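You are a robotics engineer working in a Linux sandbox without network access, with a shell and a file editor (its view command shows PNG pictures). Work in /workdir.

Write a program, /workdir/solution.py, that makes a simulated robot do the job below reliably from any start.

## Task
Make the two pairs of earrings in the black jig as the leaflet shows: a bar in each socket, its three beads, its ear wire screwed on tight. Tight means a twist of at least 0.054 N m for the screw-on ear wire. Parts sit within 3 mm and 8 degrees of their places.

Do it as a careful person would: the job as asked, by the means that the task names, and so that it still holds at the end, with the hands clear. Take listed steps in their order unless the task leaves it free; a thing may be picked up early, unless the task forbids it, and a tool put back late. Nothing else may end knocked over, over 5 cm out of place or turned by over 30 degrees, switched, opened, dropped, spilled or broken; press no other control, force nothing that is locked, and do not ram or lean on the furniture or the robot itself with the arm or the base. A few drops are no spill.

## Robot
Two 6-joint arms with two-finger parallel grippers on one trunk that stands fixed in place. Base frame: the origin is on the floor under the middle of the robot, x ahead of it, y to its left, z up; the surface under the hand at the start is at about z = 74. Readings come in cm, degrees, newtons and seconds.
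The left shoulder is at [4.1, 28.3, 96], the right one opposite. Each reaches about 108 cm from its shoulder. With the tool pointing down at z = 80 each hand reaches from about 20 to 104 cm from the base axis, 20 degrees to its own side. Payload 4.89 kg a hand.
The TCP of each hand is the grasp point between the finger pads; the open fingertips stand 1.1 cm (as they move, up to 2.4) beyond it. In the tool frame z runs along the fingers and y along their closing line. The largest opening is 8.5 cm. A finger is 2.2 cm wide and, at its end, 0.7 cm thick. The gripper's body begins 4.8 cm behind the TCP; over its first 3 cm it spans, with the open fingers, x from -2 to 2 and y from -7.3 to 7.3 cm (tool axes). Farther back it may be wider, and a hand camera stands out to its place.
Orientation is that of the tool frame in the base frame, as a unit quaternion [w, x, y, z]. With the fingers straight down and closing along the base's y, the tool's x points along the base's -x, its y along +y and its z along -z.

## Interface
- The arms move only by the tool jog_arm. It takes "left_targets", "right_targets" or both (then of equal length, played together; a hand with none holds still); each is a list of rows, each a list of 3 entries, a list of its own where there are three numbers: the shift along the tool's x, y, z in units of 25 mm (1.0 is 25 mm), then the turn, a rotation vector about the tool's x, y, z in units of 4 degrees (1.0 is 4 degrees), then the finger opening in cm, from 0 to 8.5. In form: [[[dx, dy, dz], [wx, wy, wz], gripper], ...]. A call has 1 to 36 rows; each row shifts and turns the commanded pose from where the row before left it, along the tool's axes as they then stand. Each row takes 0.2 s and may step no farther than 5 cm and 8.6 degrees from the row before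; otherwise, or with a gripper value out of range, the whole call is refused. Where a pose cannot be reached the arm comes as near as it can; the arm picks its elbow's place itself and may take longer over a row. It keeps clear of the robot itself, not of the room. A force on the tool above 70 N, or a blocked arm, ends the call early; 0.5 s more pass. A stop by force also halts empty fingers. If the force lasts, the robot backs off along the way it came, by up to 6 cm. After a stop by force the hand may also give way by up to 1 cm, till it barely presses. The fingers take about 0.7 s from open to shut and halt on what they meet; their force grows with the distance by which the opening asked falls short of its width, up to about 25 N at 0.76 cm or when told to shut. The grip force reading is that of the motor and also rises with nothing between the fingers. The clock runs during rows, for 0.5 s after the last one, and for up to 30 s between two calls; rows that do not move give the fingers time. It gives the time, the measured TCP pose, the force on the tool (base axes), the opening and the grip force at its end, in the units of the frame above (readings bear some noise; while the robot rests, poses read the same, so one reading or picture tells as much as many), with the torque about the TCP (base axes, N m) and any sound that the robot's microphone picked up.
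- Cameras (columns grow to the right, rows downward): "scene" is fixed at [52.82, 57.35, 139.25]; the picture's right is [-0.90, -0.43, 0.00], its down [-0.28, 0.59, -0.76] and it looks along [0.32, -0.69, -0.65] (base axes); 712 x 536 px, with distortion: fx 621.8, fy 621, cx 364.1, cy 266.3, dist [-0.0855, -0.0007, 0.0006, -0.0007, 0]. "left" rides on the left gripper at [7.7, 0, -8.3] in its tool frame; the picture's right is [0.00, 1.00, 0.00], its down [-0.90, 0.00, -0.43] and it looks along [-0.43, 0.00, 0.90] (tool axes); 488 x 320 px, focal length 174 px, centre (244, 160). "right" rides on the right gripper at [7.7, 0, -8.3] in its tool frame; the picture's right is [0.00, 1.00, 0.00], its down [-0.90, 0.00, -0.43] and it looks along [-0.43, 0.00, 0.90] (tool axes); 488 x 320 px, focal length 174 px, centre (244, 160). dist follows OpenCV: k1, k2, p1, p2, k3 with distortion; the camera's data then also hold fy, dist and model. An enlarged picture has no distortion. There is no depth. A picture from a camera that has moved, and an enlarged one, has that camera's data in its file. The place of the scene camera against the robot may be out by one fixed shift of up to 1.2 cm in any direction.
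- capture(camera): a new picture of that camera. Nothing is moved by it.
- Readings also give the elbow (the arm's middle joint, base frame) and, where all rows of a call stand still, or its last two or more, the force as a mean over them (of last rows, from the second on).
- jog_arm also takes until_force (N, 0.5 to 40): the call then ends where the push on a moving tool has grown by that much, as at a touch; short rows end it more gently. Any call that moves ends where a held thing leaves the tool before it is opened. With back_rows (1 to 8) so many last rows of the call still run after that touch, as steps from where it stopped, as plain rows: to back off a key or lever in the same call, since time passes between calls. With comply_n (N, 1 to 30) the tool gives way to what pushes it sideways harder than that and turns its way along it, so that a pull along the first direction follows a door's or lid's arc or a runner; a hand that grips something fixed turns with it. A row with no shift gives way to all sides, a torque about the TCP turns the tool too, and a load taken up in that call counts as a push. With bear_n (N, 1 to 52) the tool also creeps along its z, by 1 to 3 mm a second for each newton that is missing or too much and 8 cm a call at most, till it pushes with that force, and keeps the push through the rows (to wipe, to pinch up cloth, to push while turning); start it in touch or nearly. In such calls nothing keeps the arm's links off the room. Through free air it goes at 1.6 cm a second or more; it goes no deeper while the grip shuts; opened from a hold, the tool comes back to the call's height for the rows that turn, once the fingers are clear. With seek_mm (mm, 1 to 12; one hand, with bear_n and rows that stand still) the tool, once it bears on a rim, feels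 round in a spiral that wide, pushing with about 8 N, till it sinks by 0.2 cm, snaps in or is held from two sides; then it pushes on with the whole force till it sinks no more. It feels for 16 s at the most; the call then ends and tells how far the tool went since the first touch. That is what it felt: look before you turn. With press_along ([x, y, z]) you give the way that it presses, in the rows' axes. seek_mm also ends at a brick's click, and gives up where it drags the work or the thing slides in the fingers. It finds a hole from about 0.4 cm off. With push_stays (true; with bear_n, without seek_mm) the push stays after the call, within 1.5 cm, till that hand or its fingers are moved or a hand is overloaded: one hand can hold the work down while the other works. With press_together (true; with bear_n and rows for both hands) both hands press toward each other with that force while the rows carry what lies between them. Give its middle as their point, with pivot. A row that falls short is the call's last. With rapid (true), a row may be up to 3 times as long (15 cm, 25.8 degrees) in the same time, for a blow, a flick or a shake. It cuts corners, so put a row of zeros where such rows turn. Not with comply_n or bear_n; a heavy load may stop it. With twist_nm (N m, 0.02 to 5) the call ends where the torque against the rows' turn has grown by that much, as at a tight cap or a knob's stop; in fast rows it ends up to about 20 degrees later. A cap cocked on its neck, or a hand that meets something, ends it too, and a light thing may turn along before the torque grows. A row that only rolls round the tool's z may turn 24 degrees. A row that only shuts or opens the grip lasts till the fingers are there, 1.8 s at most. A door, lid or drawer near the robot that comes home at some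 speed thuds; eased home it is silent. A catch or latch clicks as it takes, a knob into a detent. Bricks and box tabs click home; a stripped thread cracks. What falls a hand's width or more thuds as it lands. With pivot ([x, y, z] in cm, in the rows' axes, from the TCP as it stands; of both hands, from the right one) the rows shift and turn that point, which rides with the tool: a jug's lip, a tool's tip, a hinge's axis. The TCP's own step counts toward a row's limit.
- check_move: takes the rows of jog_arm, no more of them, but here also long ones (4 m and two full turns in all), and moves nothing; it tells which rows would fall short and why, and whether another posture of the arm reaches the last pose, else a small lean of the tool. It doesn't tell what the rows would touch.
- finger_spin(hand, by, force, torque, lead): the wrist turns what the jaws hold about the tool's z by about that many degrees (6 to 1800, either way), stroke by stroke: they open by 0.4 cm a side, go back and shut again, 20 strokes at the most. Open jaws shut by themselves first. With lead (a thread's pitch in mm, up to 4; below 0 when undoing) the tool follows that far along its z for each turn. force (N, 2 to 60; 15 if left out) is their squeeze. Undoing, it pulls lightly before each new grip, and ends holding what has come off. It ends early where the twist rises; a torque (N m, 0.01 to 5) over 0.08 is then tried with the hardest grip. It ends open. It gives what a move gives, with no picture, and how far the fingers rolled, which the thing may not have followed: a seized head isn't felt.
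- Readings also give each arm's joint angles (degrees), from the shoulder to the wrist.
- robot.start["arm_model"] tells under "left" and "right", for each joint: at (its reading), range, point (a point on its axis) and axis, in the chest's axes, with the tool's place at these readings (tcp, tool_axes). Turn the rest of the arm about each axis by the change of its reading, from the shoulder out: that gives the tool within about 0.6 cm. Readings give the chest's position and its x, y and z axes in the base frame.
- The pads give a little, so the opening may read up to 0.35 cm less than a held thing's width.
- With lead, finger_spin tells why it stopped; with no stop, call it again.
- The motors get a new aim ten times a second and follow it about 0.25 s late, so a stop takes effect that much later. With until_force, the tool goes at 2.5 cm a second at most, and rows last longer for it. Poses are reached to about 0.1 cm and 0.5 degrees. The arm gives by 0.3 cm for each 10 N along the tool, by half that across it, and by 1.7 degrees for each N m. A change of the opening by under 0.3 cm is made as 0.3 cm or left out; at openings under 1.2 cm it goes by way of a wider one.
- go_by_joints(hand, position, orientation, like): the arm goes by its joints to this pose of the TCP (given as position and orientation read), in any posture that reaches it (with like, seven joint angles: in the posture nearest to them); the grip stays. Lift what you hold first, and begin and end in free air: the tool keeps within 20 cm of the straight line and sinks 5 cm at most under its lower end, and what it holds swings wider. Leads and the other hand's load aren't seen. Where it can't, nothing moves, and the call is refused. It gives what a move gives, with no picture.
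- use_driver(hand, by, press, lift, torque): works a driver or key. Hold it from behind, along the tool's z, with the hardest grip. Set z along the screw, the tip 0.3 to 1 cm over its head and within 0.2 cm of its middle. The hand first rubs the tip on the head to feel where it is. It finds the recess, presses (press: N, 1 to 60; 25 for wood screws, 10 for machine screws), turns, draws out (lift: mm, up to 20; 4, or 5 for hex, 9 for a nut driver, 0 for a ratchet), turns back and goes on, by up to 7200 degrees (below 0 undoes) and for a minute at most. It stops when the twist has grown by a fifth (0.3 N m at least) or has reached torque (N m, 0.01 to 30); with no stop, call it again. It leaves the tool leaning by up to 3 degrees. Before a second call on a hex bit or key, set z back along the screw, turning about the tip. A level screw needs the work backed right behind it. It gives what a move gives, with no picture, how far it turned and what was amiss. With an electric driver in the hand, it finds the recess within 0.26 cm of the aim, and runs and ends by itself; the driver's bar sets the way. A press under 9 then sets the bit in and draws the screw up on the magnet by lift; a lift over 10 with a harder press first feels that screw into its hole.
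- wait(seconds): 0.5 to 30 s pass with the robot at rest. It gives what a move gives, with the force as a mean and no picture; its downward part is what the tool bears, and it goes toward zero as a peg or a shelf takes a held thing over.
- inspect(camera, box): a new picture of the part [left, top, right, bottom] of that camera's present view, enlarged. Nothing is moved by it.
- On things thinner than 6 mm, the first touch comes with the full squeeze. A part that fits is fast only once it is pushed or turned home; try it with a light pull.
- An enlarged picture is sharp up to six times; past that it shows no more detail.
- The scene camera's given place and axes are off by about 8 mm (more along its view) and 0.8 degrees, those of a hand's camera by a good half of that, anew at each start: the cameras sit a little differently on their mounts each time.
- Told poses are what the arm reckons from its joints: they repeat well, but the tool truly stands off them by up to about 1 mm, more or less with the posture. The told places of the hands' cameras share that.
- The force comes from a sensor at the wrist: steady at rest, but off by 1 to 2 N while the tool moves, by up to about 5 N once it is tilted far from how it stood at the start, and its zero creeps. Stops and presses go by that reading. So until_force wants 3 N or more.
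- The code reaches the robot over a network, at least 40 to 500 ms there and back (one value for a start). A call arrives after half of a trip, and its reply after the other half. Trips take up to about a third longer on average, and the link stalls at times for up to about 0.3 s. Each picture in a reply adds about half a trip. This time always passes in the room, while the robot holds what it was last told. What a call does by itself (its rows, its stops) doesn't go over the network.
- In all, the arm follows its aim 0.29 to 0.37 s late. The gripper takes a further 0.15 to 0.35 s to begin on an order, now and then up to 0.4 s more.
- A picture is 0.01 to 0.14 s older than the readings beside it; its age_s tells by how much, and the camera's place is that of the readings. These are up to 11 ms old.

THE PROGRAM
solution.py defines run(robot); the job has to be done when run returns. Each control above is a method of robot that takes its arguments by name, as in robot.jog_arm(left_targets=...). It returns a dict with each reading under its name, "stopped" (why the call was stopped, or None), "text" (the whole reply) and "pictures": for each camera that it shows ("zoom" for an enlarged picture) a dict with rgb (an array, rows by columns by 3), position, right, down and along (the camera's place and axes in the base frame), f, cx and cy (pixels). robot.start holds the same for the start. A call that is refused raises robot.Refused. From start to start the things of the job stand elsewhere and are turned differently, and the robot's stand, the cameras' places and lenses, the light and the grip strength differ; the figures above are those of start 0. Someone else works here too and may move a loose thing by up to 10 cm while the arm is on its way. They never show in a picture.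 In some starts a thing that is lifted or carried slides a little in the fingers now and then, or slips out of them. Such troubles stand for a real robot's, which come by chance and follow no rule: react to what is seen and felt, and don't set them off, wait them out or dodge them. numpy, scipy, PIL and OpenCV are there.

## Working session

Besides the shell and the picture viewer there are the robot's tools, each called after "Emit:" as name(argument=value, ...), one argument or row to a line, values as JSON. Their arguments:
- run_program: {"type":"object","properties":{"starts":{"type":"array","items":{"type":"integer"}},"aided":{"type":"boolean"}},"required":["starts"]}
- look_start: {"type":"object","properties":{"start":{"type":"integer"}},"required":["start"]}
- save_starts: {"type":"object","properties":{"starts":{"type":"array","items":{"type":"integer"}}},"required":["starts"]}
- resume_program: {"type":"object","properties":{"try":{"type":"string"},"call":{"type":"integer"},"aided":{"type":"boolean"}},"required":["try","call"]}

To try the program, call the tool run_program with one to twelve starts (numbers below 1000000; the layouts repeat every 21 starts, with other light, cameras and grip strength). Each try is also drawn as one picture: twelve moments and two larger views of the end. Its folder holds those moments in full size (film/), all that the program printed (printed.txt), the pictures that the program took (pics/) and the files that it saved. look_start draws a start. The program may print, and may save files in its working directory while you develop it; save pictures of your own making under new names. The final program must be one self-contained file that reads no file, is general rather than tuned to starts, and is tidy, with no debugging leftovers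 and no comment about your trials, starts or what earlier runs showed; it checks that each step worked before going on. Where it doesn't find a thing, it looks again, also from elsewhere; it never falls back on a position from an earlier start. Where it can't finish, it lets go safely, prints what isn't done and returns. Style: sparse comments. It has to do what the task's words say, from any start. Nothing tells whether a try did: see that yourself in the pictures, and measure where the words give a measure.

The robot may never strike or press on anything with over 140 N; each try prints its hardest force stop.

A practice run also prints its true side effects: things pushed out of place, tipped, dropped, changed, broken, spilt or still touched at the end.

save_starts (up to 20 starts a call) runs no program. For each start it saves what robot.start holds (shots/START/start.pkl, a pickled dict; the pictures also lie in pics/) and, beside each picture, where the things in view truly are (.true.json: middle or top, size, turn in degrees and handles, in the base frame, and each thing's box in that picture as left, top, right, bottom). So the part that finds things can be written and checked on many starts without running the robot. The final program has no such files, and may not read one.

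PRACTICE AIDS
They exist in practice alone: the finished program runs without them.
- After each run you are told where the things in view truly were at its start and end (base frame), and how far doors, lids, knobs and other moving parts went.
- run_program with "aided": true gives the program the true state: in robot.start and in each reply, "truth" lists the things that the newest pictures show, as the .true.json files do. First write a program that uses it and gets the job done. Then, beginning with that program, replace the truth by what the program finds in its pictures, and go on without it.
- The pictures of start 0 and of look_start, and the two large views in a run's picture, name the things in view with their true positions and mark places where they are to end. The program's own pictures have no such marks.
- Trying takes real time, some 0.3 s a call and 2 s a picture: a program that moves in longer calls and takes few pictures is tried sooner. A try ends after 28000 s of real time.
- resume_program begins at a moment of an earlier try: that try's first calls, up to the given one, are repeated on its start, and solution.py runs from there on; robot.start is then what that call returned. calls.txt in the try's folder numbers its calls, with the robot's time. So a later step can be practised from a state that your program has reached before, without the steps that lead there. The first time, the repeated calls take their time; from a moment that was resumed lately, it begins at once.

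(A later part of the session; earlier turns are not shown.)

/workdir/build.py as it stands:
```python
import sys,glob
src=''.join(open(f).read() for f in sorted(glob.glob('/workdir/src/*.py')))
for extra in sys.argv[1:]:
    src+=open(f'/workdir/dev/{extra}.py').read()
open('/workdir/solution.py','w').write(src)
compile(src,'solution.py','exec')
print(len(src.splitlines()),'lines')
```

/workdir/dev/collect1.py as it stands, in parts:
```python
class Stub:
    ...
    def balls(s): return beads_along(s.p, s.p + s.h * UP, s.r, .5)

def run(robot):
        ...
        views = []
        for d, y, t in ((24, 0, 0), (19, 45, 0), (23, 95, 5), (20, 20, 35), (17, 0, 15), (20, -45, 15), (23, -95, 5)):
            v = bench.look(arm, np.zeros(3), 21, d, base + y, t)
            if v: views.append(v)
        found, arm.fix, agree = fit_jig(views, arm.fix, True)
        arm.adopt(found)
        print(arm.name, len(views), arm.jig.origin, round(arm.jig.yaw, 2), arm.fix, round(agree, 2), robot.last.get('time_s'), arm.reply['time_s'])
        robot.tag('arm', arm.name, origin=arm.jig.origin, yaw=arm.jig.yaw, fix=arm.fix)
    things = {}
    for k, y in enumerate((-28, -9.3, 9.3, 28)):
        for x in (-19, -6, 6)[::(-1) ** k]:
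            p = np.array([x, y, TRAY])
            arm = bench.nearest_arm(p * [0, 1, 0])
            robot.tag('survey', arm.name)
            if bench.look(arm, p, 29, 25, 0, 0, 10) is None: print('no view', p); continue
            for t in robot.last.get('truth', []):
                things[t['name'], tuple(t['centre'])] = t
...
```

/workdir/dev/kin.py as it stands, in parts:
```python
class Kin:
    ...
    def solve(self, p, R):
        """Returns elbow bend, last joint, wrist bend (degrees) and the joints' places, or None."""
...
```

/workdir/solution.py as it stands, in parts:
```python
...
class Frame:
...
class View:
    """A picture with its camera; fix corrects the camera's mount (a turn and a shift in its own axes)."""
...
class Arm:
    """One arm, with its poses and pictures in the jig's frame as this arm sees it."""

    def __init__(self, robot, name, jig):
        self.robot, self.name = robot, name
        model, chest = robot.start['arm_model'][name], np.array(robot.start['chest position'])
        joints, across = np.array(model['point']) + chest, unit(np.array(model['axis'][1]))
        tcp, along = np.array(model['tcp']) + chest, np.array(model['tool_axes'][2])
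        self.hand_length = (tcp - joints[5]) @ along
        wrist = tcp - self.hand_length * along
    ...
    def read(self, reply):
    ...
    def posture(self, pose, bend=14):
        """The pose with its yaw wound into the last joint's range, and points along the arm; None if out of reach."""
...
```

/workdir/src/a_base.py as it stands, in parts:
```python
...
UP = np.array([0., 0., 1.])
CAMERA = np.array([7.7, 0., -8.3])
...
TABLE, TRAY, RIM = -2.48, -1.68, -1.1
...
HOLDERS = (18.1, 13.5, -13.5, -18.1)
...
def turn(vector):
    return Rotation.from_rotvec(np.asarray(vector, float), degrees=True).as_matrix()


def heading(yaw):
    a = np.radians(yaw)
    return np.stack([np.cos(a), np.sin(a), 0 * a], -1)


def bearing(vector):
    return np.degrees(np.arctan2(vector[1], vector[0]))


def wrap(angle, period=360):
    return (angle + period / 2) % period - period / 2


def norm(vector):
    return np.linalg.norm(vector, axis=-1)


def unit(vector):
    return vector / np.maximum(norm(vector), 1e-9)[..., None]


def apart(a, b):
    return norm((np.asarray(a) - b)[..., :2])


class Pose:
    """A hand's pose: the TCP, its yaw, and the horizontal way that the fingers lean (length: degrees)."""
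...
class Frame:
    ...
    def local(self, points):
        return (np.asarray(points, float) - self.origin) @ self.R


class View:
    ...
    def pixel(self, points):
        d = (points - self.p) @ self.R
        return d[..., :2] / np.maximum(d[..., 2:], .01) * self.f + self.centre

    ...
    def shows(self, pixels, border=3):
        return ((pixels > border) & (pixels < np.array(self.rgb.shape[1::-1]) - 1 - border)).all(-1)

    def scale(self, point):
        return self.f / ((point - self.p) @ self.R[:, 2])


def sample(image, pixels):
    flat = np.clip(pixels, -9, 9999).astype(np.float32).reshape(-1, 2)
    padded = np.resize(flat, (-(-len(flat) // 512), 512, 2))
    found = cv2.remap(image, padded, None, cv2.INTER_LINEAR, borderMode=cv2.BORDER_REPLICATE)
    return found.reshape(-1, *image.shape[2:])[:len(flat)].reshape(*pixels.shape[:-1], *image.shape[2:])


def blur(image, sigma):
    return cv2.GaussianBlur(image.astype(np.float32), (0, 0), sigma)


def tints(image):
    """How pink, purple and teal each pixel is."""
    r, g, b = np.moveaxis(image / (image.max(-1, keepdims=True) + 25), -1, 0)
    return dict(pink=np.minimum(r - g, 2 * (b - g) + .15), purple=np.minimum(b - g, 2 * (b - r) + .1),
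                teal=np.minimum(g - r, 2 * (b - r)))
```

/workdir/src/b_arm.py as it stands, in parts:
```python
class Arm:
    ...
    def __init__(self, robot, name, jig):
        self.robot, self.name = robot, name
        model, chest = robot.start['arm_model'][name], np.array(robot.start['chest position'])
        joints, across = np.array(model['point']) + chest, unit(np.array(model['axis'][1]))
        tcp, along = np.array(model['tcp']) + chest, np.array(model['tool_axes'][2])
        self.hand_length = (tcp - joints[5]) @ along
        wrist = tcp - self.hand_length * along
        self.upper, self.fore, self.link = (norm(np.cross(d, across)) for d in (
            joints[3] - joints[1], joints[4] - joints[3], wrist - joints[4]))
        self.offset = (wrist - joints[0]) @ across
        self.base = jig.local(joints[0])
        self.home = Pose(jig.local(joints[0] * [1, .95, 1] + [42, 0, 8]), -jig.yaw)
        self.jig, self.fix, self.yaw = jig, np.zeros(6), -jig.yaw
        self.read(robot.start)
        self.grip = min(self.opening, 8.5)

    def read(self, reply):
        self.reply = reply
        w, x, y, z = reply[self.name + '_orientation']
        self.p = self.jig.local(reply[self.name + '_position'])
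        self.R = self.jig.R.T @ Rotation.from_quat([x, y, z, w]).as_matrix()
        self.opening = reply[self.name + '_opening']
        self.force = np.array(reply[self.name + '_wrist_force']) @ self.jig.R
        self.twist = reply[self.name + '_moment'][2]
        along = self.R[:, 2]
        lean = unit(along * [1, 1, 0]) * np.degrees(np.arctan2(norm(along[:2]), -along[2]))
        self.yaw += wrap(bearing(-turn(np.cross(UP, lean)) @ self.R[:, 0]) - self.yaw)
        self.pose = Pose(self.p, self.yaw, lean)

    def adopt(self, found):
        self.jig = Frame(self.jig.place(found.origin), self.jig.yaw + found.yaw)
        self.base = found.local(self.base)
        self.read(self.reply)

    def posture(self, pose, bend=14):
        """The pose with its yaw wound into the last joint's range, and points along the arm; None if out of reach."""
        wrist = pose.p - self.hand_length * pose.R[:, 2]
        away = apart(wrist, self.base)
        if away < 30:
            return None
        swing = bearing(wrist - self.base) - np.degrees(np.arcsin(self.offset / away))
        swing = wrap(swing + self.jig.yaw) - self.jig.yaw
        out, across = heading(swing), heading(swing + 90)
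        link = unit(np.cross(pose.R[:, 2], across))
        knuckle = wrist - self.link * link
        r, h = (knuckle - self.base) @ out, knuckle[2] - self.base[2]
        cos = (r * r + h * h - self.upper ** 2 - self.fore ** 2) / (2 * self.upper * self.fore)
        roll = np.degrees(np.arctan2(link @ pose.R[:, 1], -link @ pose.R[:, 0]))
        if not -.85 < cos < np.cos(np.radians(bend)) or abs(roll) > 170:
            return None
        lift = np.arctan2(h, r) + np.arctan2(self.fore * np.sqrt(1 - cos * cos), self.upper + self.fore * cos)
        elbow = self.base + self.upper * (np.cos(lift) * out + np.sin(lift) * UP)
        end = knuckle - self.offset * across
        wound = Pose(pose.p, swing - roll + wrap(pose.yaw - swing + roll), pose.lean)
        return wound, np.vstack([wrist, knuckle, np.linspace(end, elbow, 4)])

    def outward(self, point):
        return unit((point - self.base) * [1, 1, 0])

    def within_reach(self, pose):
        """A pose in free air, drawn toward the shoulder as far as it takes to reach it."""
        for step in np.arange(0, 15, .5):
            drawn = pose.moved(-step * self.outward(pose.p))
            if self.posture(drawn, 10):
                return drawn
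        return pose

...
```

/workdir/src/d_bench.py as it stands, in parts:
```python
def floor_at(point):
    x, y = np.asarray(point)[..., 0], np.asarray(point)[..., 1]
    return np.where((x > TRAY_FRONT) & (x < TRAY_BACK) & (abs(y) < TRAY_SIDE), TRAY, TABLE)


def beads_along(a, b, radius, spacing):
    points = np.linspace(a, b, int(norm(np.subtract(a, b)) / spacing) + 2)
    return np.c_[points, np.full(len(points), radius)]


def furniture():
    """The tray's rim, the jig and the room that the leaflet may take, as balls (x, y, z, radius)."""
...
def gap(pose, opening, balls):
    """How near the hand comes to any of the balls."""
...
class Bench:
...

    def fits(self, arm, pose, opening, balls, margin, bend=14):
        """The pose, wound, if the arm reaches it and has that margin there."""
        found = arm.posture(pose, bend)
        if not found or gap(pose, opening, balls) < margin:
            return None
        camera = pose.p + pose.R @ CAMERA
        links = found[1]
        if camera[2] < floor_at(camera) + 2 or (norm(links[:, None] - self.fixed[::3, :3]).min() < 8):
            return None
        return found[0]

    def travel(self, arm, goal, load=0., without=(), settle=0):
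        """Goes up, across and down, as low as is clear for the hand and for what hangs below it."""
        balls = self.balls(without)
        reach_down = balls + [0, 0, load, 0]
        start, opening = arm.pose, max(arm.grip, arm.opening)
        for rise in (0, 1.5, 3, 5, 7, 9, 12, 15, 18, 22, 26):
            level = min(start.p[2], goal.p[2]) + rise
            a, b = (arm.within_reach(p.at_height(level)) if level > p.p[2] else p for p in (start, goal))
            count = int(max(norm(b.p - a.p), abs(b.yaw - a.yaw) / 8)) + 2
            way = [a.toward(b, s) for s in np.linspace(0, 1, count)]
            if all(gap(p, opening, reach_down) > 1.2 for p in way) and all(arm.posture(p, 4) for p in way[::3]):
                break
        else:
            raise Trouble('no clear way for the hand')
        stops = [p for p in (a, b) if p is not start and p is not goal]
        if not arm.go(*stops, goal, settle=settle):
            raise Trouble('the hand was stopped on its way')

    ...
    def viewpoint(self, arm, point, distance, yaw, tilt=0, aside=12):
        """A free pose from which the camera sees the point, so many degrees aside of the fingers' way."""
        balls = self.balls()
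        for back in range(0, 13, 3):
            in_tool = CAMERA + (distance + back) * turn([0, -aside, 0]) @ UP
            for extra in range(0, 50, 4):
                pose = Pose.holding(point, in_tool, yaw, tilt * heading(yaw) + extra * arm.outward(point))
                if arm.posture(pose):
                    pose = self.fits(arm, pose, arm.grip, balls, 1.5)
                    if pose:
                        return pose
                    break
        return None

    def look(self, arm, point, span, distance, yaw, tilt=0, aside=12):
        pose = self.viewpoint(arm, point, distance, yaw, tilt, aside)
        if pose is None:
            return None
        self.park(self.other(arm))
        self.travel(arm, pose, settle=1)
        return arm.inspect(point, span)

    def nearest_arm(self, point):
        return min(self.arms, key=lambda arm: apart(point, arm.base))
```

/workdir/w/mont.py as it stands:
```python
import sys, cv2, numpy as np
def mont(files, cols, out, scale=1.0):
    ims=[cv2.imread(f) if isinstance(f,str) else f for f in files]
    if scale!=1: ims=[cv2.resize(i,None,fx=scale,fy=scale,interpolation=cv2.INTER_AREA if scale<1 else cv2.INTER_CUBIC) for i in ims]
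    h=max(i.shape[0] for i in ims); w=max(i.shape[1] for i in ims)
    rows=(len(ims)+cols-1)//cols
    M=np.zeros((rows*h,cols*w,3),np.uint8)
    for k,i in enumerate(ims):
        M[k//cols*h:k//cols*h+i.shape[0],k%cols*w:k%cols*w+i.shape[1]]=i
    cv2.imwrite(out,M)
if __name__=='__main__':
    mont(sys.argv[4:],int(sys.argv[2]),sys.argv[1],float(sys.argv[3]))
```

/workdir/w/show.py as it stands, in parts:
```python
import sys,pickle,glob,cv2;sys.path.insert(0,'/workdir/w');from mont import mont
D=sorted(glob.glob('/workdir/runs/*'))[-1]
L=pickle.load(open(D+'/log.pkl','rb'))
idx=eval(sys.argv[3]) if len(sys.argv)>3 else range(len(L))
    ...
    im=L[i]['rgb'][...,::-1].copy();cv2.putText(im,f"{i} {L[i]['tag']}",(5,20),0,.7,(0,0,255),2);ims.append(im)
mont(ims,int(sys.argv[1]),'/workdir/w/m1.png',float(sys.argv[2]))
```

Emit:
run_program(
  starts=[7],
  aided=true,
)

```text
start 7: the program ran to its end; ended at 121 s after 85 calls; force stops 0; side effects: none; picture: runs/024_start7/film.png
truly, at the start (base frame, cm): earring bar middle [89.7, 13.3, 77.6], turned -90.0 degrees; chunky pink bicone middle [61.4, -5.6, 74.7], turned 117.0 degrees; silver rondelle middle [73.2, 17.5, 75.2], turned 154.0 degrees; chunky pink bicone middle [69.7, -0.5, 75.6], turned -49.0 degrees; earring bar middle [89.7, 17.9, 77.6], turned -90.0 degrees; chunky pink bicone middle [76.4, 28.4, 74.8], turned 128.0 degrees; silver rondelle middle [76.5, 8.9, 75.2], turned -114.0 degrees; chunky pink bicone middle [70.6, 24.3, 75.6], turned -93.0 degrees; earring bar middle [89.7, -13.7, 77.6], turned -90.0 degrees; chunky purple bicone middle [65.3, -13.7, 74.8], turned 87.0 degrees; silver rondelle middle [69.6, -15.0, 75.2], turned -109.0 degrees; chunky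 teal bicone middle [72.9, 7.1, 75.6], turned 151.0 degrees; earring bar middle [89.7, -18.3, 77.6], turned -90.0 degrees; chunky purple bicone middle [81.3, -33.6, 74.8], turned -67.0 degrees; silver rondelle middle [75.5, -13.7, 75.2], turned 110.0 degrees; chunky teal bicone middle [75.4, -21.8, 75.6], turned 136.0 degrees
truly, at the end (base frame, cm): earring bar middle [89.7, 13.3, 77.6], turned -90.0 degrees; chunky pink bicone middle [61.4, -5.6, 74.7], turned 117.0 degrees; silver rondelle middle [73.2, 17.5, 75.2], turned 154.0 degrees; chunky pink bicone middle [69.7, -0.5, 75.6], turned -49.0 degrees; earring bar middle [89.7, 17.9, 77.6], turned -90.0 degrees; chunky pink bicone middle [76.4, 28.4, 74.8], turned 128.0 degrees; silver rondelle middle [76.5, 8.9, 75.2], turned -114.0 degrees; chunky pink bicone middle [70.6, 24.3, 75.6], turned -93.0 degrees; earring bar middle [89.7, -13.7, 77.6], turned -90.0 degrees; chunky purple bicone middle [65.3, -13.7, 74.8], turned 87.0 degrees; silver rondelle middle [69.6, -15.0, 75.2], turned -109.0 degrees; chunky teal bicone middle [72.9, 7.1, 75.6], turned 151.0 degrees; earring bar middle [89.7, -18.3, 77.6], turned -90.0 degrees; chunky purple bicone middle [81.3, -33.6, 74.8], turned -67.0 degrees; silver rondelle middle [75.5, -13.7, 75.2], turned 110.0 degrees; chunky teal bicone middle [75.4, -21.8, 75.6], turned 136.0 degrees
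jig 0.24650486 [84.25 -1.   76.46] 0
left first [-0.42  1.6   0.38] -0.04 1.0
left 7 [84.18 -0.18 76.33] 0.3 [-0.41 -0.47 -0.48 -0.22  0.13  0.81] 0.99 None 29.2
right first [ 0.28  0.52 -0.25] -0.35 1.0
right 7 [84.18 -0.21 76.42] -0.07 [-0.34  0.31 -0.22  0.26 -0.15 -0.31] 0.96 None 55.8
16 86.6
Traceback (most recent call last):
  File "solution.py", line 541, in run
    _run(REC)
    ~~~~^^^^^
  File "solution.py", line 512, in run
    if bench.look(arm, p, 6, d, base + y, tl, a) is None: print('no view', p)
       ~~~~~~~~~~^^^^^^^^^^^^^^^^^^^^^^^^^^^^^^^
  File "solution.py", line 453, in look
    self.travel(arm, pose, settle=1)
    ~~~~~~~~~~~^^^^^^^^^^^^^^^^^^^^^
  File "solution.py", line 425, in travel
    raise Trouble('no clear way for the hand')
<run_path>.Trouble: no clear way for the hand

calls 86 real 124 cpu 7
```

```bash
cd /workdir; cat > w/lib.py <<'E'
import pickle,sys,time,glob,json,os
sys.path.insert(0,'/workdir/w')
from mont import mont
for _f in sorted(glob.glob('/workdir/src/*.py')): exec(compile(open(_f).read(),_f,'exec'))
np.set_printoptions(precision=2,suppress=True,linewidth=200)
def rundir(n): return glob.glob(f'/workdir/runs/{n:03d}_*')[0]
def dec(reply):
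    d=dict(reply); d['pictures']={k:dict(p,rgb=cv2.imdecode(p['rgb'],1)) for k,p in reply['pictures'].items()}; return d
def load(n): return pickle.load(open(rundir(n)+'/log.pkl','rb'))
def tagged(n):
    "(tag args, tag kw, View, last pose reply) for each picture"
    cal={};tag=None;last=None;out=[]
    for name,kw,r in load(n):
        if name=='tag':
            tag=(r,kw)
            if r[0]=='arm': cal[r[1]]=(Frame(kw['origin'],kw['yaw']),kw['fix'])
        elif name in('inspect',):
            if kw['camera'] in cal:
                v=View(dec(r)['pictures']['zoom'],*cal[kw['camera']]); v.frame=cal[kw['camera']][0]; v.truth=r.get('truth'); v.cam=kw['camera']; v.reply=last
                out.append((tag[0],tag[1],v))
        else: last=r
    return out
def bgr(v): return np.ascontiguousarray(v.rgb[...,::-1])
E
cat > w/replay.py <<'E'
import pickle,sys,glob,cv2,numpy as np,os
class End(BaseException): pass
class Replay:
    class Refused(Exception): pass
    def __init__(s,n):
        s.log=[l for l in pickle.load(open(glob.glob(f'/workdir/runs/{n:03d}_*')[0]+'/log.pkl','rb')) if l[0]!='tag']; s.i=1; s.start=s.dec(s.log[0][2])
    def dec(s,reply):
        d=dict(reply); d['pictures']={k:dict(p,rgb=cv2.imdecode(p['rgb'],1)) for k,p in reply['pictures'].items()}; return d
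    def tag(s,*a,**k): pass
    def __getattr__(s,name):
        def call(**kw):
            if s.i>=len(s.log) or s.log[s.i][0]!=name: raise End(f'call {s.i} {name}')
            s.i+=1; s.last=s.dec(s.log[s.i-1][2]); return s.last
        return call
def replay(n,src=None):
    g={}; f=src or glob.glob(f'/workdir/runs/{n:03d}_*')[0]+'/solution.py'
    exec(compile(open(f).read(),f,'exec'),g); np.set_printoptions(precision=2,suppress=True,linewidth=200)
    r=Replay(n); g['REC']=r
    try: g.get('_run',g['run'])(r)
    except BaseException as e:
        tb=e.__traceback__; fr=[]
        while tb: fr.append(tb.tb_frame); tb=tb.tb_next
        print('END',repr(e),r.i); return g,{f.f_code.co_name:f.f_locals for f in fr}
    return g,{}
E
cat > /tmp/t.py <<'E'
import sys; sys.path.insert(0,'/workdir/w')
from replay import *
g,F=replay(24); L=F['travel']
print(L['start'].p,L['start'].yaw,L['start'].lean,L['goal'].p,L['goal'].yaw,L['goal'].lean)
print([ (round(g['gap'](p,3,L['balls']),1), bool(L['arm'].posture(p,4))) for p in L['way']])
from lib import *
T=tagged(24)
mont([bgr(v) for t,k,v in T if t[0]=='survey'],3,'/workdir/w/m1.png')
E
python3 /tmp/t.py
```

```text
jig 0.24650486 [84.25 -1.   76.46] 0
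left first [-0.42  1.6   0.38] -0.04 1.0
left 7 [84.18 -0.18 76.33] 0.3 [-0.41 -0.47 -0.48 -0.22  0.13  0.81] 0.99 None 29.2
right first [ 0.28  0.52 -0.25] -0.35 1.0
right 7 [84.18 -0.21 76.42] -0.07 [-0.34  0.31 -0.22  0.26 -0.15 -0.31] 0.96 None 55.8
16 86.6
END Trouble('no clear way for the hand') 86
[-23.47  -4.23   4.87] 303.13057617533457 [ 5.39 -8.13 -0.  ] [-24.25  -6.39   4.3 ] 33.3662692515783 [20.88 13.75  0.  ]
[(np.float64(9.0), True), (np.float64(9.0), True), (np.float64(9.0), True), (np.float64(9.0), True), (np.float64(9.0), True), (np.float64(9.0), True), (np.float64(9.0), True), (np.float64(9.0), True), (np.float64(9.0), True), (np.float64(9.0), True), (np.float64(9.0), True), (np.float64(9.0), True), (np.float64(9.0), False), (np.float64(9.0), False), (np.float64(9.0), True), (np.float64(9.0), True), (np.float64(9.0), True), (np.float64(9.0), True), (np.float64(9.0), True), (np.float64(9.0), True), (np.float64(9.0), True), (np.float64(9.0), True), (np.float64(9.0), True), (np.float64(9.0), True), (np.float64(9.0), True), (np.float64(9.0), True), (np.float64(9.0), True), (np.float64(9.0), True), (np.float64(9.0), True), (np.float64(9.0), True), (np.float64(9.0), True), (np.float64(9.0), True), (np.float64(9.0), True), (np.float64(9.0), True), (np.float64(9.0), True)]
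```

View /workdir/w/m1.png

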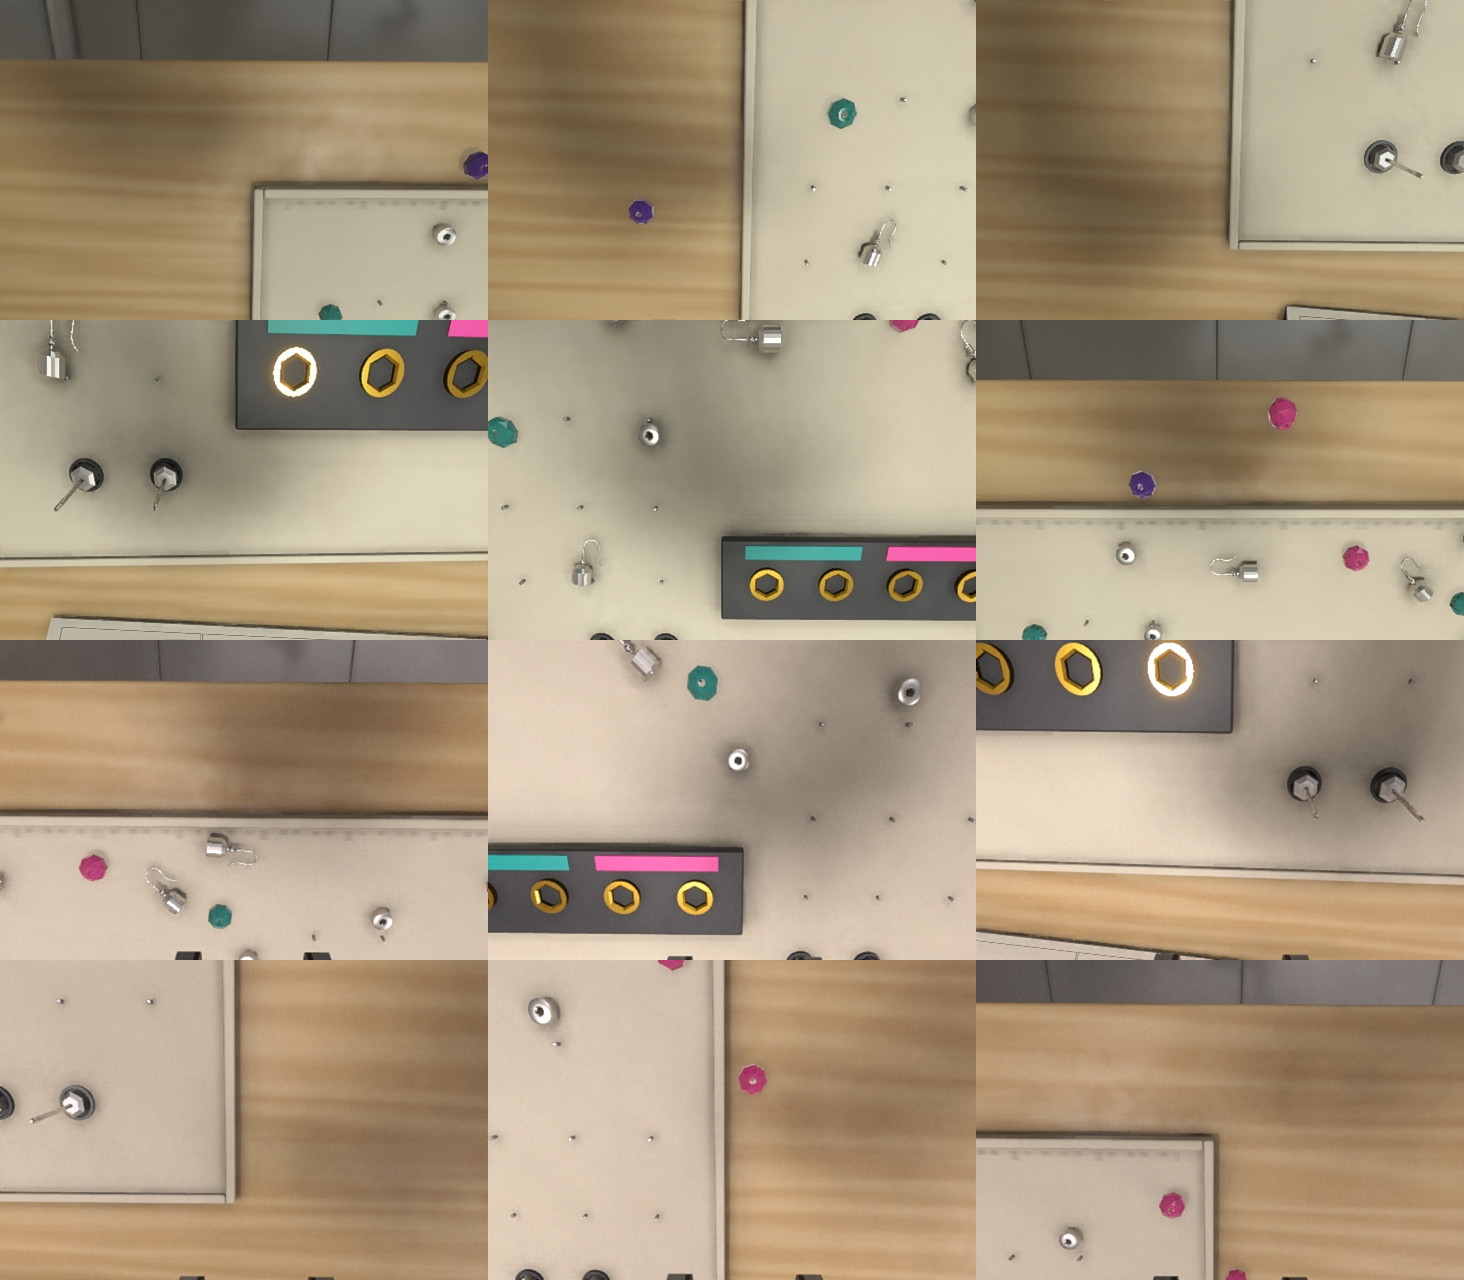

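```bash
cd /workdir; cat > /tmp/t.py <<'E'
import sys; sys.path.insert(0,'/workdir/w')
from lib import *
T=tagged(24)
ims=[]
for t,k,v in T:
    if t[0]=='close':
        u=v.pixel(v.frame.local(k['thing']['centre'])); c=cv2.getRectSubPix(bgr(v),(150,150),tuple(map(float,u))); c=cv2.resize(c,None,fx=2,fy=2,interpolation=cv2.INTER_CUBIC)
        cv2.putText(c,f"{k['thing']['tilt']} {k['look']} {v.scale(v.frame.local(k['thing']['centre'])):.0f}",(2,12),0,.45,(0,0,0),1); ims.append(c)
mont(ims,5,'/workdir/w/m1.png')
E
python3 /tmp/t.py
```

```text
(no output)
```

View /workdir/w/m1.png

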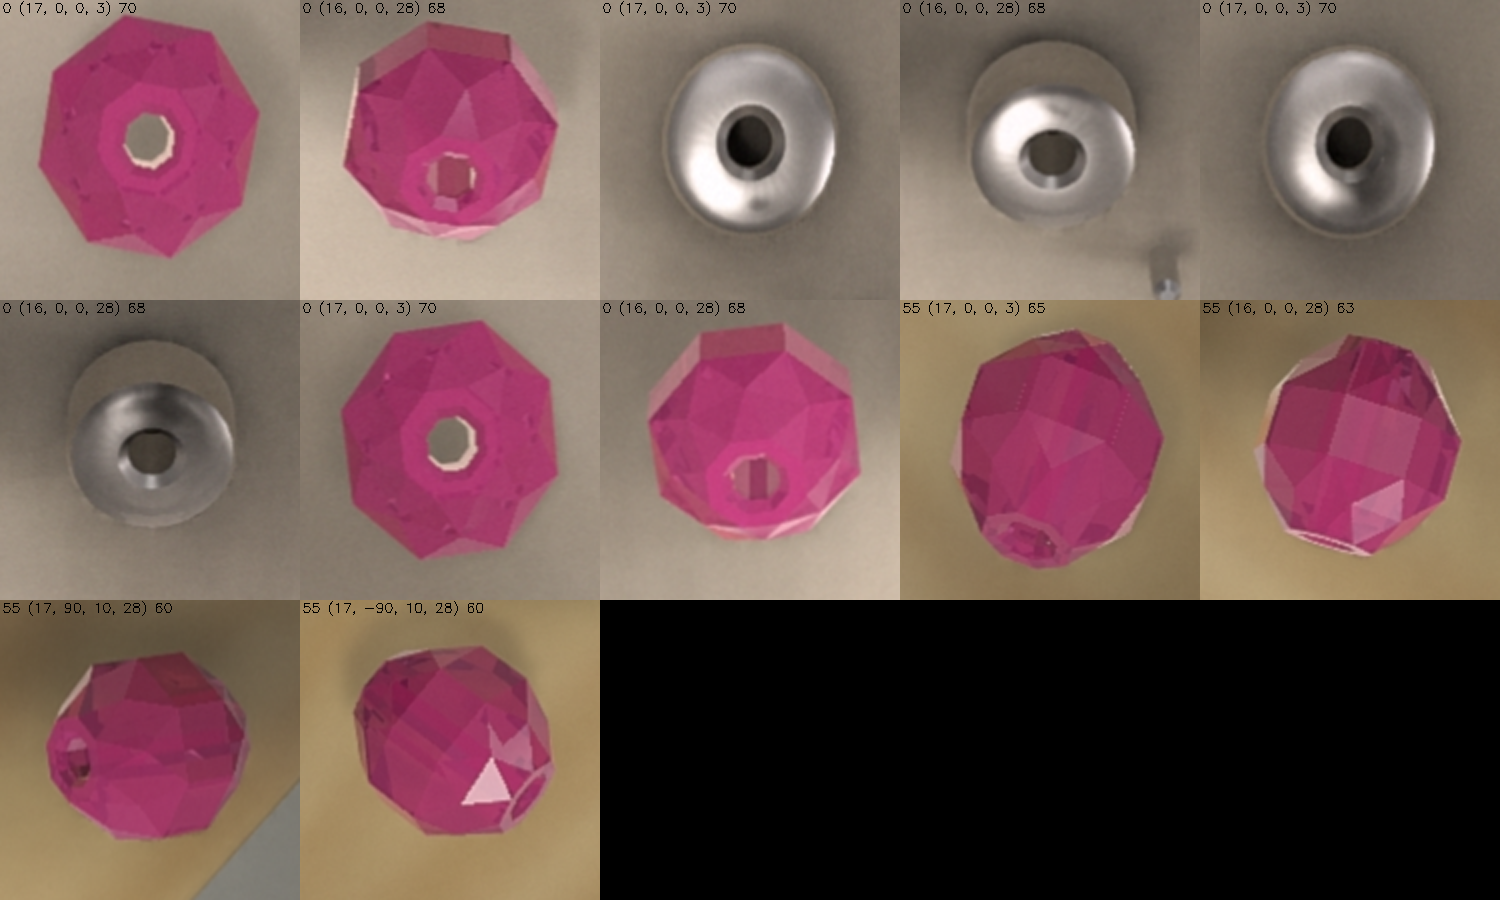

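```bash
cd /workdir; python3 - <<'E'
b=open('src/b_arm.py').read()
old=b[b.index("        self.yaw += wrap("):b.index("    def adopt")]
b=b.replace(old,"        self.pose = self.solve(Pose(self.p, bearing(-turn(np.cross(UP, lean)) @ self.R[:, 0]), lean))[0]\n\n")
b=b.replace("self.jig, self.fix, self.yaw = jig, np.zeros(6), -jig.yaw","self.jig, self.fix = jig, np.zeros(6)")
old=b[b.index("    def posture"):b.index("    def outward")]
b=b.replace(old,'''    def solve(self, pose):
        """The pose with its yaw wound into the last joint's range, that joint, the elbow's bend and the arm's line."""
        wrist = pose.p - self.hand_length * pose.R[:, 2]
        swing = bearing(wrist - self.base) - np.degrees(np.arcsin(self.offset / max(apart(wrist, self.base), 20)))
        swing = wrap(swing + self.jig.yaw) - self.jig.yaw
        out, across = heading(swing), heading(swing + 90)
        link = unit(np.cross(pose.R[:, 2], across))
        roll = np.degrees(np.arctan2(-link @ pose.R[:, 1], -link @ pose.R[:, 0]))
        knuckle = wrist - self.link * link
        r, h = (knuckle - self.base) @ out, knuckle[2] - self.base[2]
        bend = np.arccos(np.clip((r * r + h * h - self.upper ** 2 - self.fore ** 2) / (2 * self.upper * self.fore), -1, 1))
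        lift = np.arctan2(h, r) + np.arctan2(self.fore * np.sin(bend), self.upper + self.fore * np.cos(bend))
        elbow = self.base + self.upper * (np.cos(lift) * out + np.sin(lift) * UP)
        line = np.vstack([wrist, knuckle, np.linspace(knuckle - self.offset * across, elbow, 4)])
        return Pose(pose.p, swing + roll + wrap(pose.yaw - swing - roll), pose.lean), roll, np.degrees(bend), line

    def reaches(self, pose, least_bend=14):
        _, roll, bend, _ = self.solve(pose)
        return least_bend < bend < 148 and abs(roll) < 172

''')
b=b.replace("self.posture(drawn, 10)","self.reaches(drawn, 10)")
open('src/b_arm.py','w').write(b)
d=open('src/d_bench.py').read()
old=d[d.index("    def fits"):d.index("    def travel")]
d=d.replace(old,'''    def fits(self, arm, pose, opening, balls, margin):
        """Whether the arm reaches the pose and has that margin there."""
        if not arm.reaches(pose) or gap(pose, opening, balls) < margin:
            return False
        camera, line = pose.p + pose.R @ CAMERA, arm.solve(pose)[3]
        return camera[2] > floor_at(camera) + 2 and norm(line[:, None] - self.fixed[::3, :3]).min() > 8

''')
d=d.replace("start, opening = arm.pose, max(arm.grip, arm.opening)","start, goal, opening = arm.pose, arm.solve(goal)[0], max(arm.grip, arm.opening)")
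d=d.replace("all(arm.posture(p, 4) for p in way[::3])","all(arm.reaches(p, 4) for p in way[::3])")
d=d.replace('''                if arm.posture(pose):
                    pose = self.fits(arm, pose, arm.grip, balls, 1.5)
                    if pose:
                        return pose''','''                if arm.reaches(pose):
                    if self.fits(arm, pose, arm.grip, balls, 1.5):
                        return pose''')
open('src/d_bench.py','w').write(d)
E
cat > src/e_survey.py <<'E'


def spots(view, middle, half, hidden):
    """Where something small stands out from the floor near middle, but for the hidden balls: (place, size, tint)."""
    cell = .1
    x, y = np.meshgrid(*(m + np.arange(-h - 2, h + 2, cell) for m, h in zip(middle, half)), indexing='ij')
    grid = np.stack([x, y, 0 * x], -1)
    grid[..., 2] = floor_at(grid) + .6
    pixels = view.pixel(grid)
    image = sample(view.image, pixels)
    ground = [median_filter(image, size, mode='mirror') for size in ((41, 1, 1), (1, 41, 1))]
    odd = np.min([abs(image - g).sum(-1) / (g.sum(-1) + 60) for g in ground], 0)
    clear = np.ones(view.rgb.shape[:2], np.uint8)
    for ball, centre in zip(hidden, view.pixel(hidden[:, :3])):
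        cv2.circle(clear, centre.clip(-999, 1999).astype(int).tolist(), int(abs(ball[3] * view.scale(ball[:3]))) + 2, 0, -1)
    usable = (sample(clear, pixels) > 0) & view.shows(pixels)
    size = blur(np.clip(odd / .15, 0, 1) ** 2 * usable, 3.5)
    tint = {name: blur(t > .2, 3) for name, t in tints(image).items()}
    found = []
    for i in zip(*np.nonzero((size == maximum_filter(size, 9)) & (size > .02))):
        if (abs(grid[i][:2] - middle[:2]) < half).all():
            colour = max(tint, key=lambda name: tint[name][i])
            found.append((grid[i], size[i], colour if tint[colour][i] > .4 else 'silver'))
    return found
E
cat > /tmp/t.py <<'E'
import sys; sys.path.insert(0,'/workdir/w')
from lib import *
T=[x for x in tagged(int(sys.argv[1])) if x[0][0]=='survey']
G=[(x,y) for k,y in enumerate((-28,-9.3,9.3,28)) for x in (-19,-6,6)[::(-1)**k]]
F=furniture()
hid=np.vstack([F[F[:,3]>.3]]+[beads_along((5.5,y,TRAY),(5.5,y,TRAY+5),1.1,.5) for y in HOLDERS])
ims=[];t0=time.time()
for (t,k,v),g in zip(T,G):
    im=bgr(v).copy()
    for p,s,c in spots(v,np.array(g),(7.5,10.3),hid):
        u=v.pixel(p).astype(int); cv2.circle(im,tuple(u.tolist()),3,(0,0,255),1); cv2.putText(im,f'{c[:2]}{s*100:.0f}',(u[0]+8,u[1]-8),0,.45,(255,0,0),1)
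        if s<.2: print(p[:2].round(1),round(s,2),end=';')
    ims.append(im)
print(time.time()-t0)
mont(ims,3,'/workdir/w/m1.png')
E
python3 /tmp/t.py 24
```

```text
[-26.  -19.9] 0.09;[-19.4 -23. ] 0.1;[-18.3 -25.3] 0.04;[-17.9 -23.6] 0.14;[-17.3 -26.8] 0.09;[-16.5 -20.3] 0.02;[-13.7 -27.8] 0.03;[-12.6 -27.4] 0.03;[-12.8 -28.6] 0.02;[-12.1 -37.5] 0.02;[-11.6 -27.2] 0.05;[-10.1 -28.4] 0.03;[ -9.5 -18.3] 0.14;[ -9.  -27.2] 0.05;[ -8.3 -28.7] 0.02;[ -5.  -28.3] 0.04;[ -4.6 -22.8] 0.12;[ -4.6 -18.3] 0.15;[ -0.3 -28.8] 0.03;[ -0.3 -27.5] 0.08;[  0.3 -22.8] 0.14;[ -1.4 -27.4] 0.03;[ -0.2 -28.8] 0.02;[ -0.1 -27.3] 0.04;[  0.6 -22.9] 0.11;[  2.6 -27.4] 0.03;[  3.1 -37.9] 0.02;[  3.8 -27.1] 0.03;[  6.5 -27.4] 0.02;[  6.6 -28.5] 0.02;[  8.1 -28.6] 0.03;[  8.2 -27.5] 0.03;[ 10.1 -28.4] 0.02;[ 10.9 -26.3] 0.09;[-1.  -6.5] 0.15;[-0.  -7.5] 0.2;[  0.4 -13.4] 0.13;[ 2.1 -9. ] 0.06;[  4.  -13.5] 0.07;[  5.3 -12.2] 0.05;[ 10.7 -15.4] 0.03;[10.7 -4.9] 0.02;[ -9.5 -17.9] 0.14;[ -4.6 -17.9] 0.13;[ -4.6 -13.4] 0.07;[-3.4 -7.8] 0.03;[-3. -6.] 0.03;[-2.  -9.2] 0.04;[ 0.1 -5.6] 0.04;[ 0.1 -2.7] 0.04;[ 0.1 -1.3] 0.03;[  0.2 -13.4] 0.1;[-26.2 -10.1] 0.02;[-25.9  -3.6] 0.06;[-25.2   1. ] 0.03;[-17.7  -6.5] 0.04;[-16.5 -10. ] 0.05;[-25.   11.1] 0.03;[-24.5  14.2] 0.02;[-18.1  14.2] 0.06;[-17.6   4.5] 0.02;[-17.4  19.3] 0.02;[-16.7  13.9] 0.02;[-16.6  14.9] 0.02;[-16.5   9.9] 0.02;[-9.4 13.4] 0.09;[-4.5 13.4] 0.14;[-4.5 17.9] 0.14;[-3.2  7.8] 0.03;[-2.   0.5] 0.03;[0.1 1.1] 0.11;[0.1 5.6] 0.1;[0.1 7.5] 0.09;[ 0.3 13.4] 0.12;[ 0.3 17.9] 0.15;[1.1 2.1] 0.1;[1.2 6.2] 0.06;[ 0.5 13.3] 0.05;[ 0.5 17.9] 0.1;[2.1 8.8] 0.06;[ 4.1 17.9] 0.04;[ 4.7 15.1] 0.08;[ 5.4 16.7] 0.09;[ 5.6 12.2] 0.1;[10.7  2. ] 0.02;[10.8 10.6] 0.02;[10.9 16.6] 0.04;[-0.6 27.5] 0.08;[ 0.7 18.4] 0.11;[ 0.7 22.9] 0.14;[ 1.1 27.5] 0.04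;[ 2.5 27.5] 0.06;[ 4.8 27.5] 0.03;[ 5.9 19.3] 0.1;[ 6.5 27.3] 0.03;[ 6.8 18.2] 0.05;[10.9 26.2] 0.11;[-12.3  27.6] 0.03;[-9.8 27.5] 0.06;[-4.5 18.3] 0.14;[-4.5 22.9] 0.14;[-2.3 27.4] 0.05;[-0.8 27.6] 0.04;[ 0.4 18.3] 0.14;[ 0.4 22.8] 0.18;[ 0.8 27.5] 0.06;[-25.5  18.6] 0.02;[-21.3  31.4] 0.02;[-16.5  27.7] 0.03;[-16.4  20.4] 0.02;[-15.   28.1] 0.02;[-13.2  27.8] 0.03;1.6053647994995117
```

View /workdir/w/m1.png

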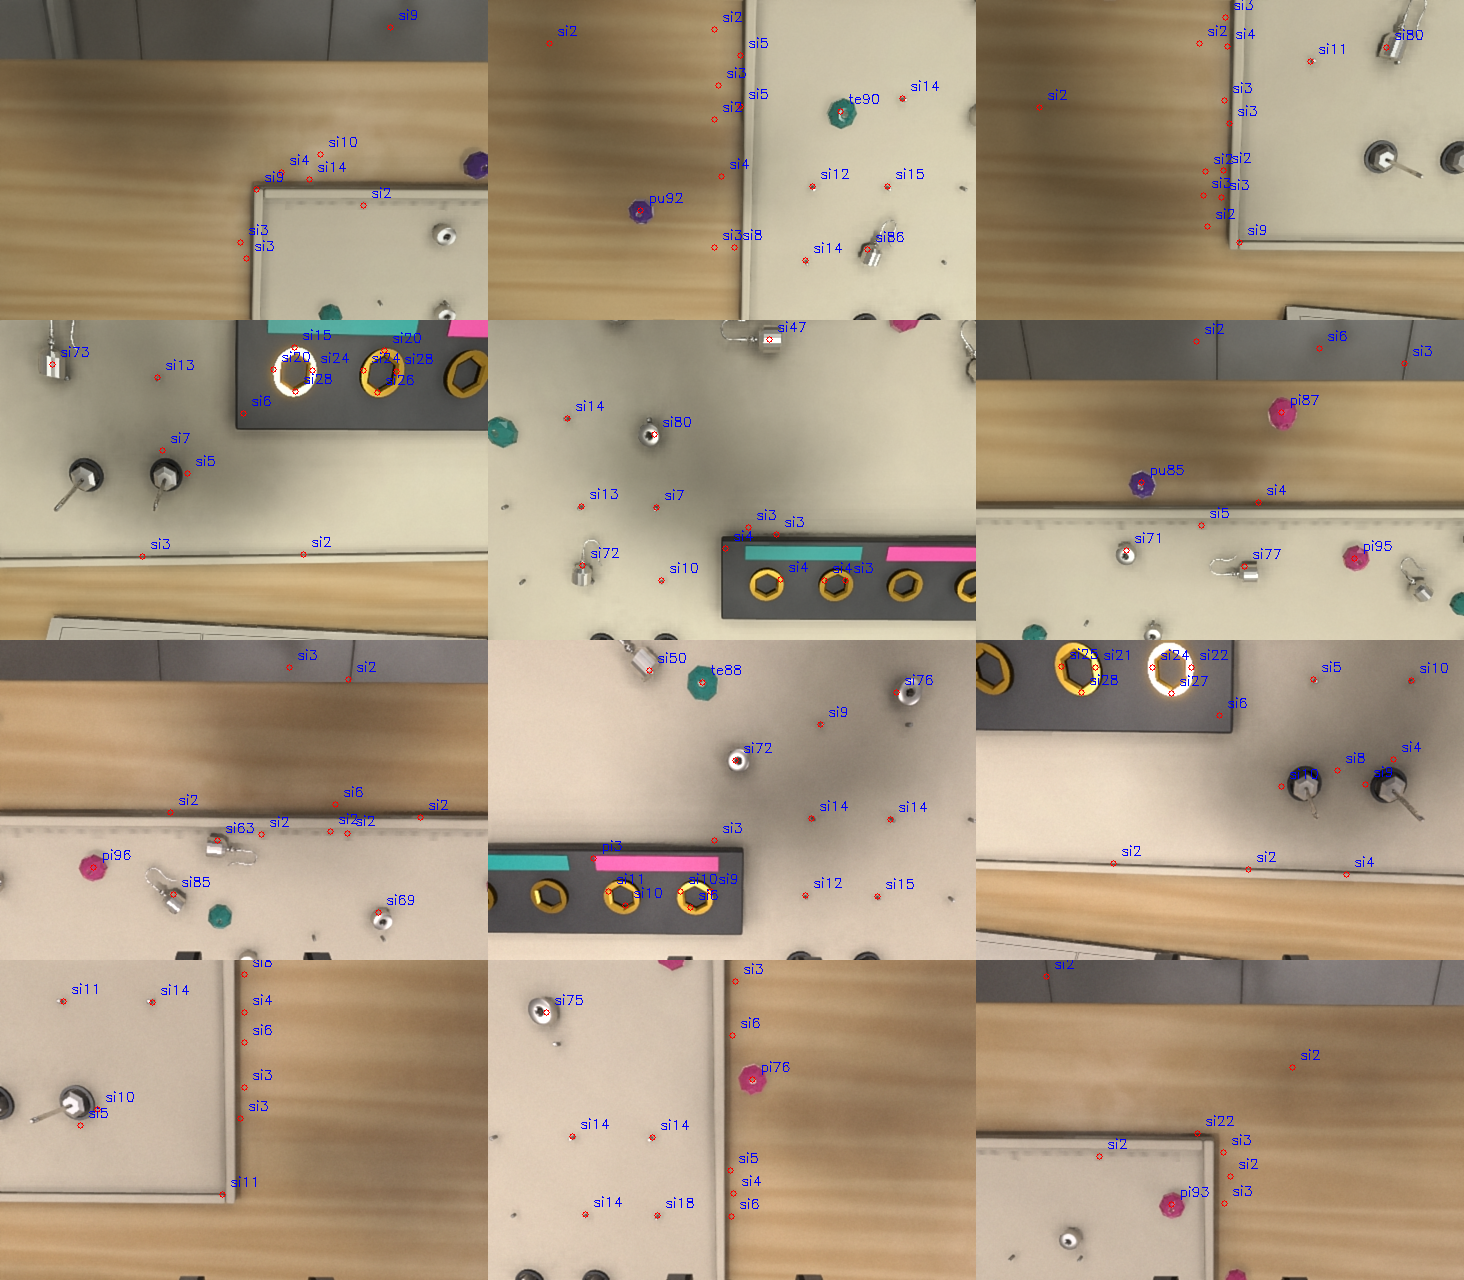

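```bash
cd /workdir; python3 - <<'E'
s=open('dev/collect1.py').read()
s=s[:s.index("    things = {}")]+'''    things, found = {}, []
    hid = np.vstack([p.balls() for p in bench.parts])
    for k, y in enumerate((-28, -9.3, 9.3, 28)):
        for x in (-19, -6, 6)[::(-1) ** k]:
            p = np.array([x, y, TRAY])
            arm = bench.nearest_arm(p)
            robot.tag('survey', arm.name)
            v = bench.look(arm, p, 32, 25, 0, 0, 10)
            if v is None: print('no view', p); continue
            found += [f for f in spots(v, p, (7.5, 10.3), hid) if f[1] > .25 and not (abs(f[0][:2]) < (3.7, 10.4)).all()]
            for t in robot.last.get('truth', []):
                things[t['name'], tuple(t['centre'])] = t
    keep = []
    for f in sorted(found, key=lambda f: -f[1]):
        if all(apart(f[0], g[0]) > 1 for g in keep): keep.append(f)
    print(' '.join(f'{c[:2]}{s * 100:.0f}' for p, s, c in keep))
    keep += [(np.array([5.5, y, TRAY + .8]), 1, 'bar') for y in HOLDERS[::3]]
    robot.tag('things', list(things.values()))
    nb = 0
    for p, s, c in sorted(keep, key=lambda f: -f[0][1]):
        arm = bench.nearest_arm(p)
        t = min(things.values(), key=lambda t: apart(arm.jig.local(t['centre']), p))
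        if apart(arm.jig.local(t['centre']), p) > 1: t = None
        looks = [(17, 0, 0, 3), (16, 0, 0, 28)]
        if c not in ('silver', 'bar'):
            if t and 2 < t['tilt'] < 178: looks += [(17, 80, 10, 28), (17, -80, 10, 28)]
            else:
                nb += 1
                if nb % 2: continue
        elif t is None or c == 'bar': looks += [(17, 80, 10, 28)]
        base = bearing(p - arm.base)
        for d, y, tl, a in looks:
            robot.tag('close', arm.name, thing=t, look=(d, y, tl, a), spot=(p, s, c))
            if bench.look(arm, p + (1.8 * UP if c == 'bar' else 0), 6 if t and c != 'bar' else 9, d, base + y, tl, a) is None: print('no view', p)
    print(arm.reply['time_s'])
'''
open('dev/collect1.py','w').write(s)
E
python3 build.py collect1 wrap
```

```text
570 lines
```

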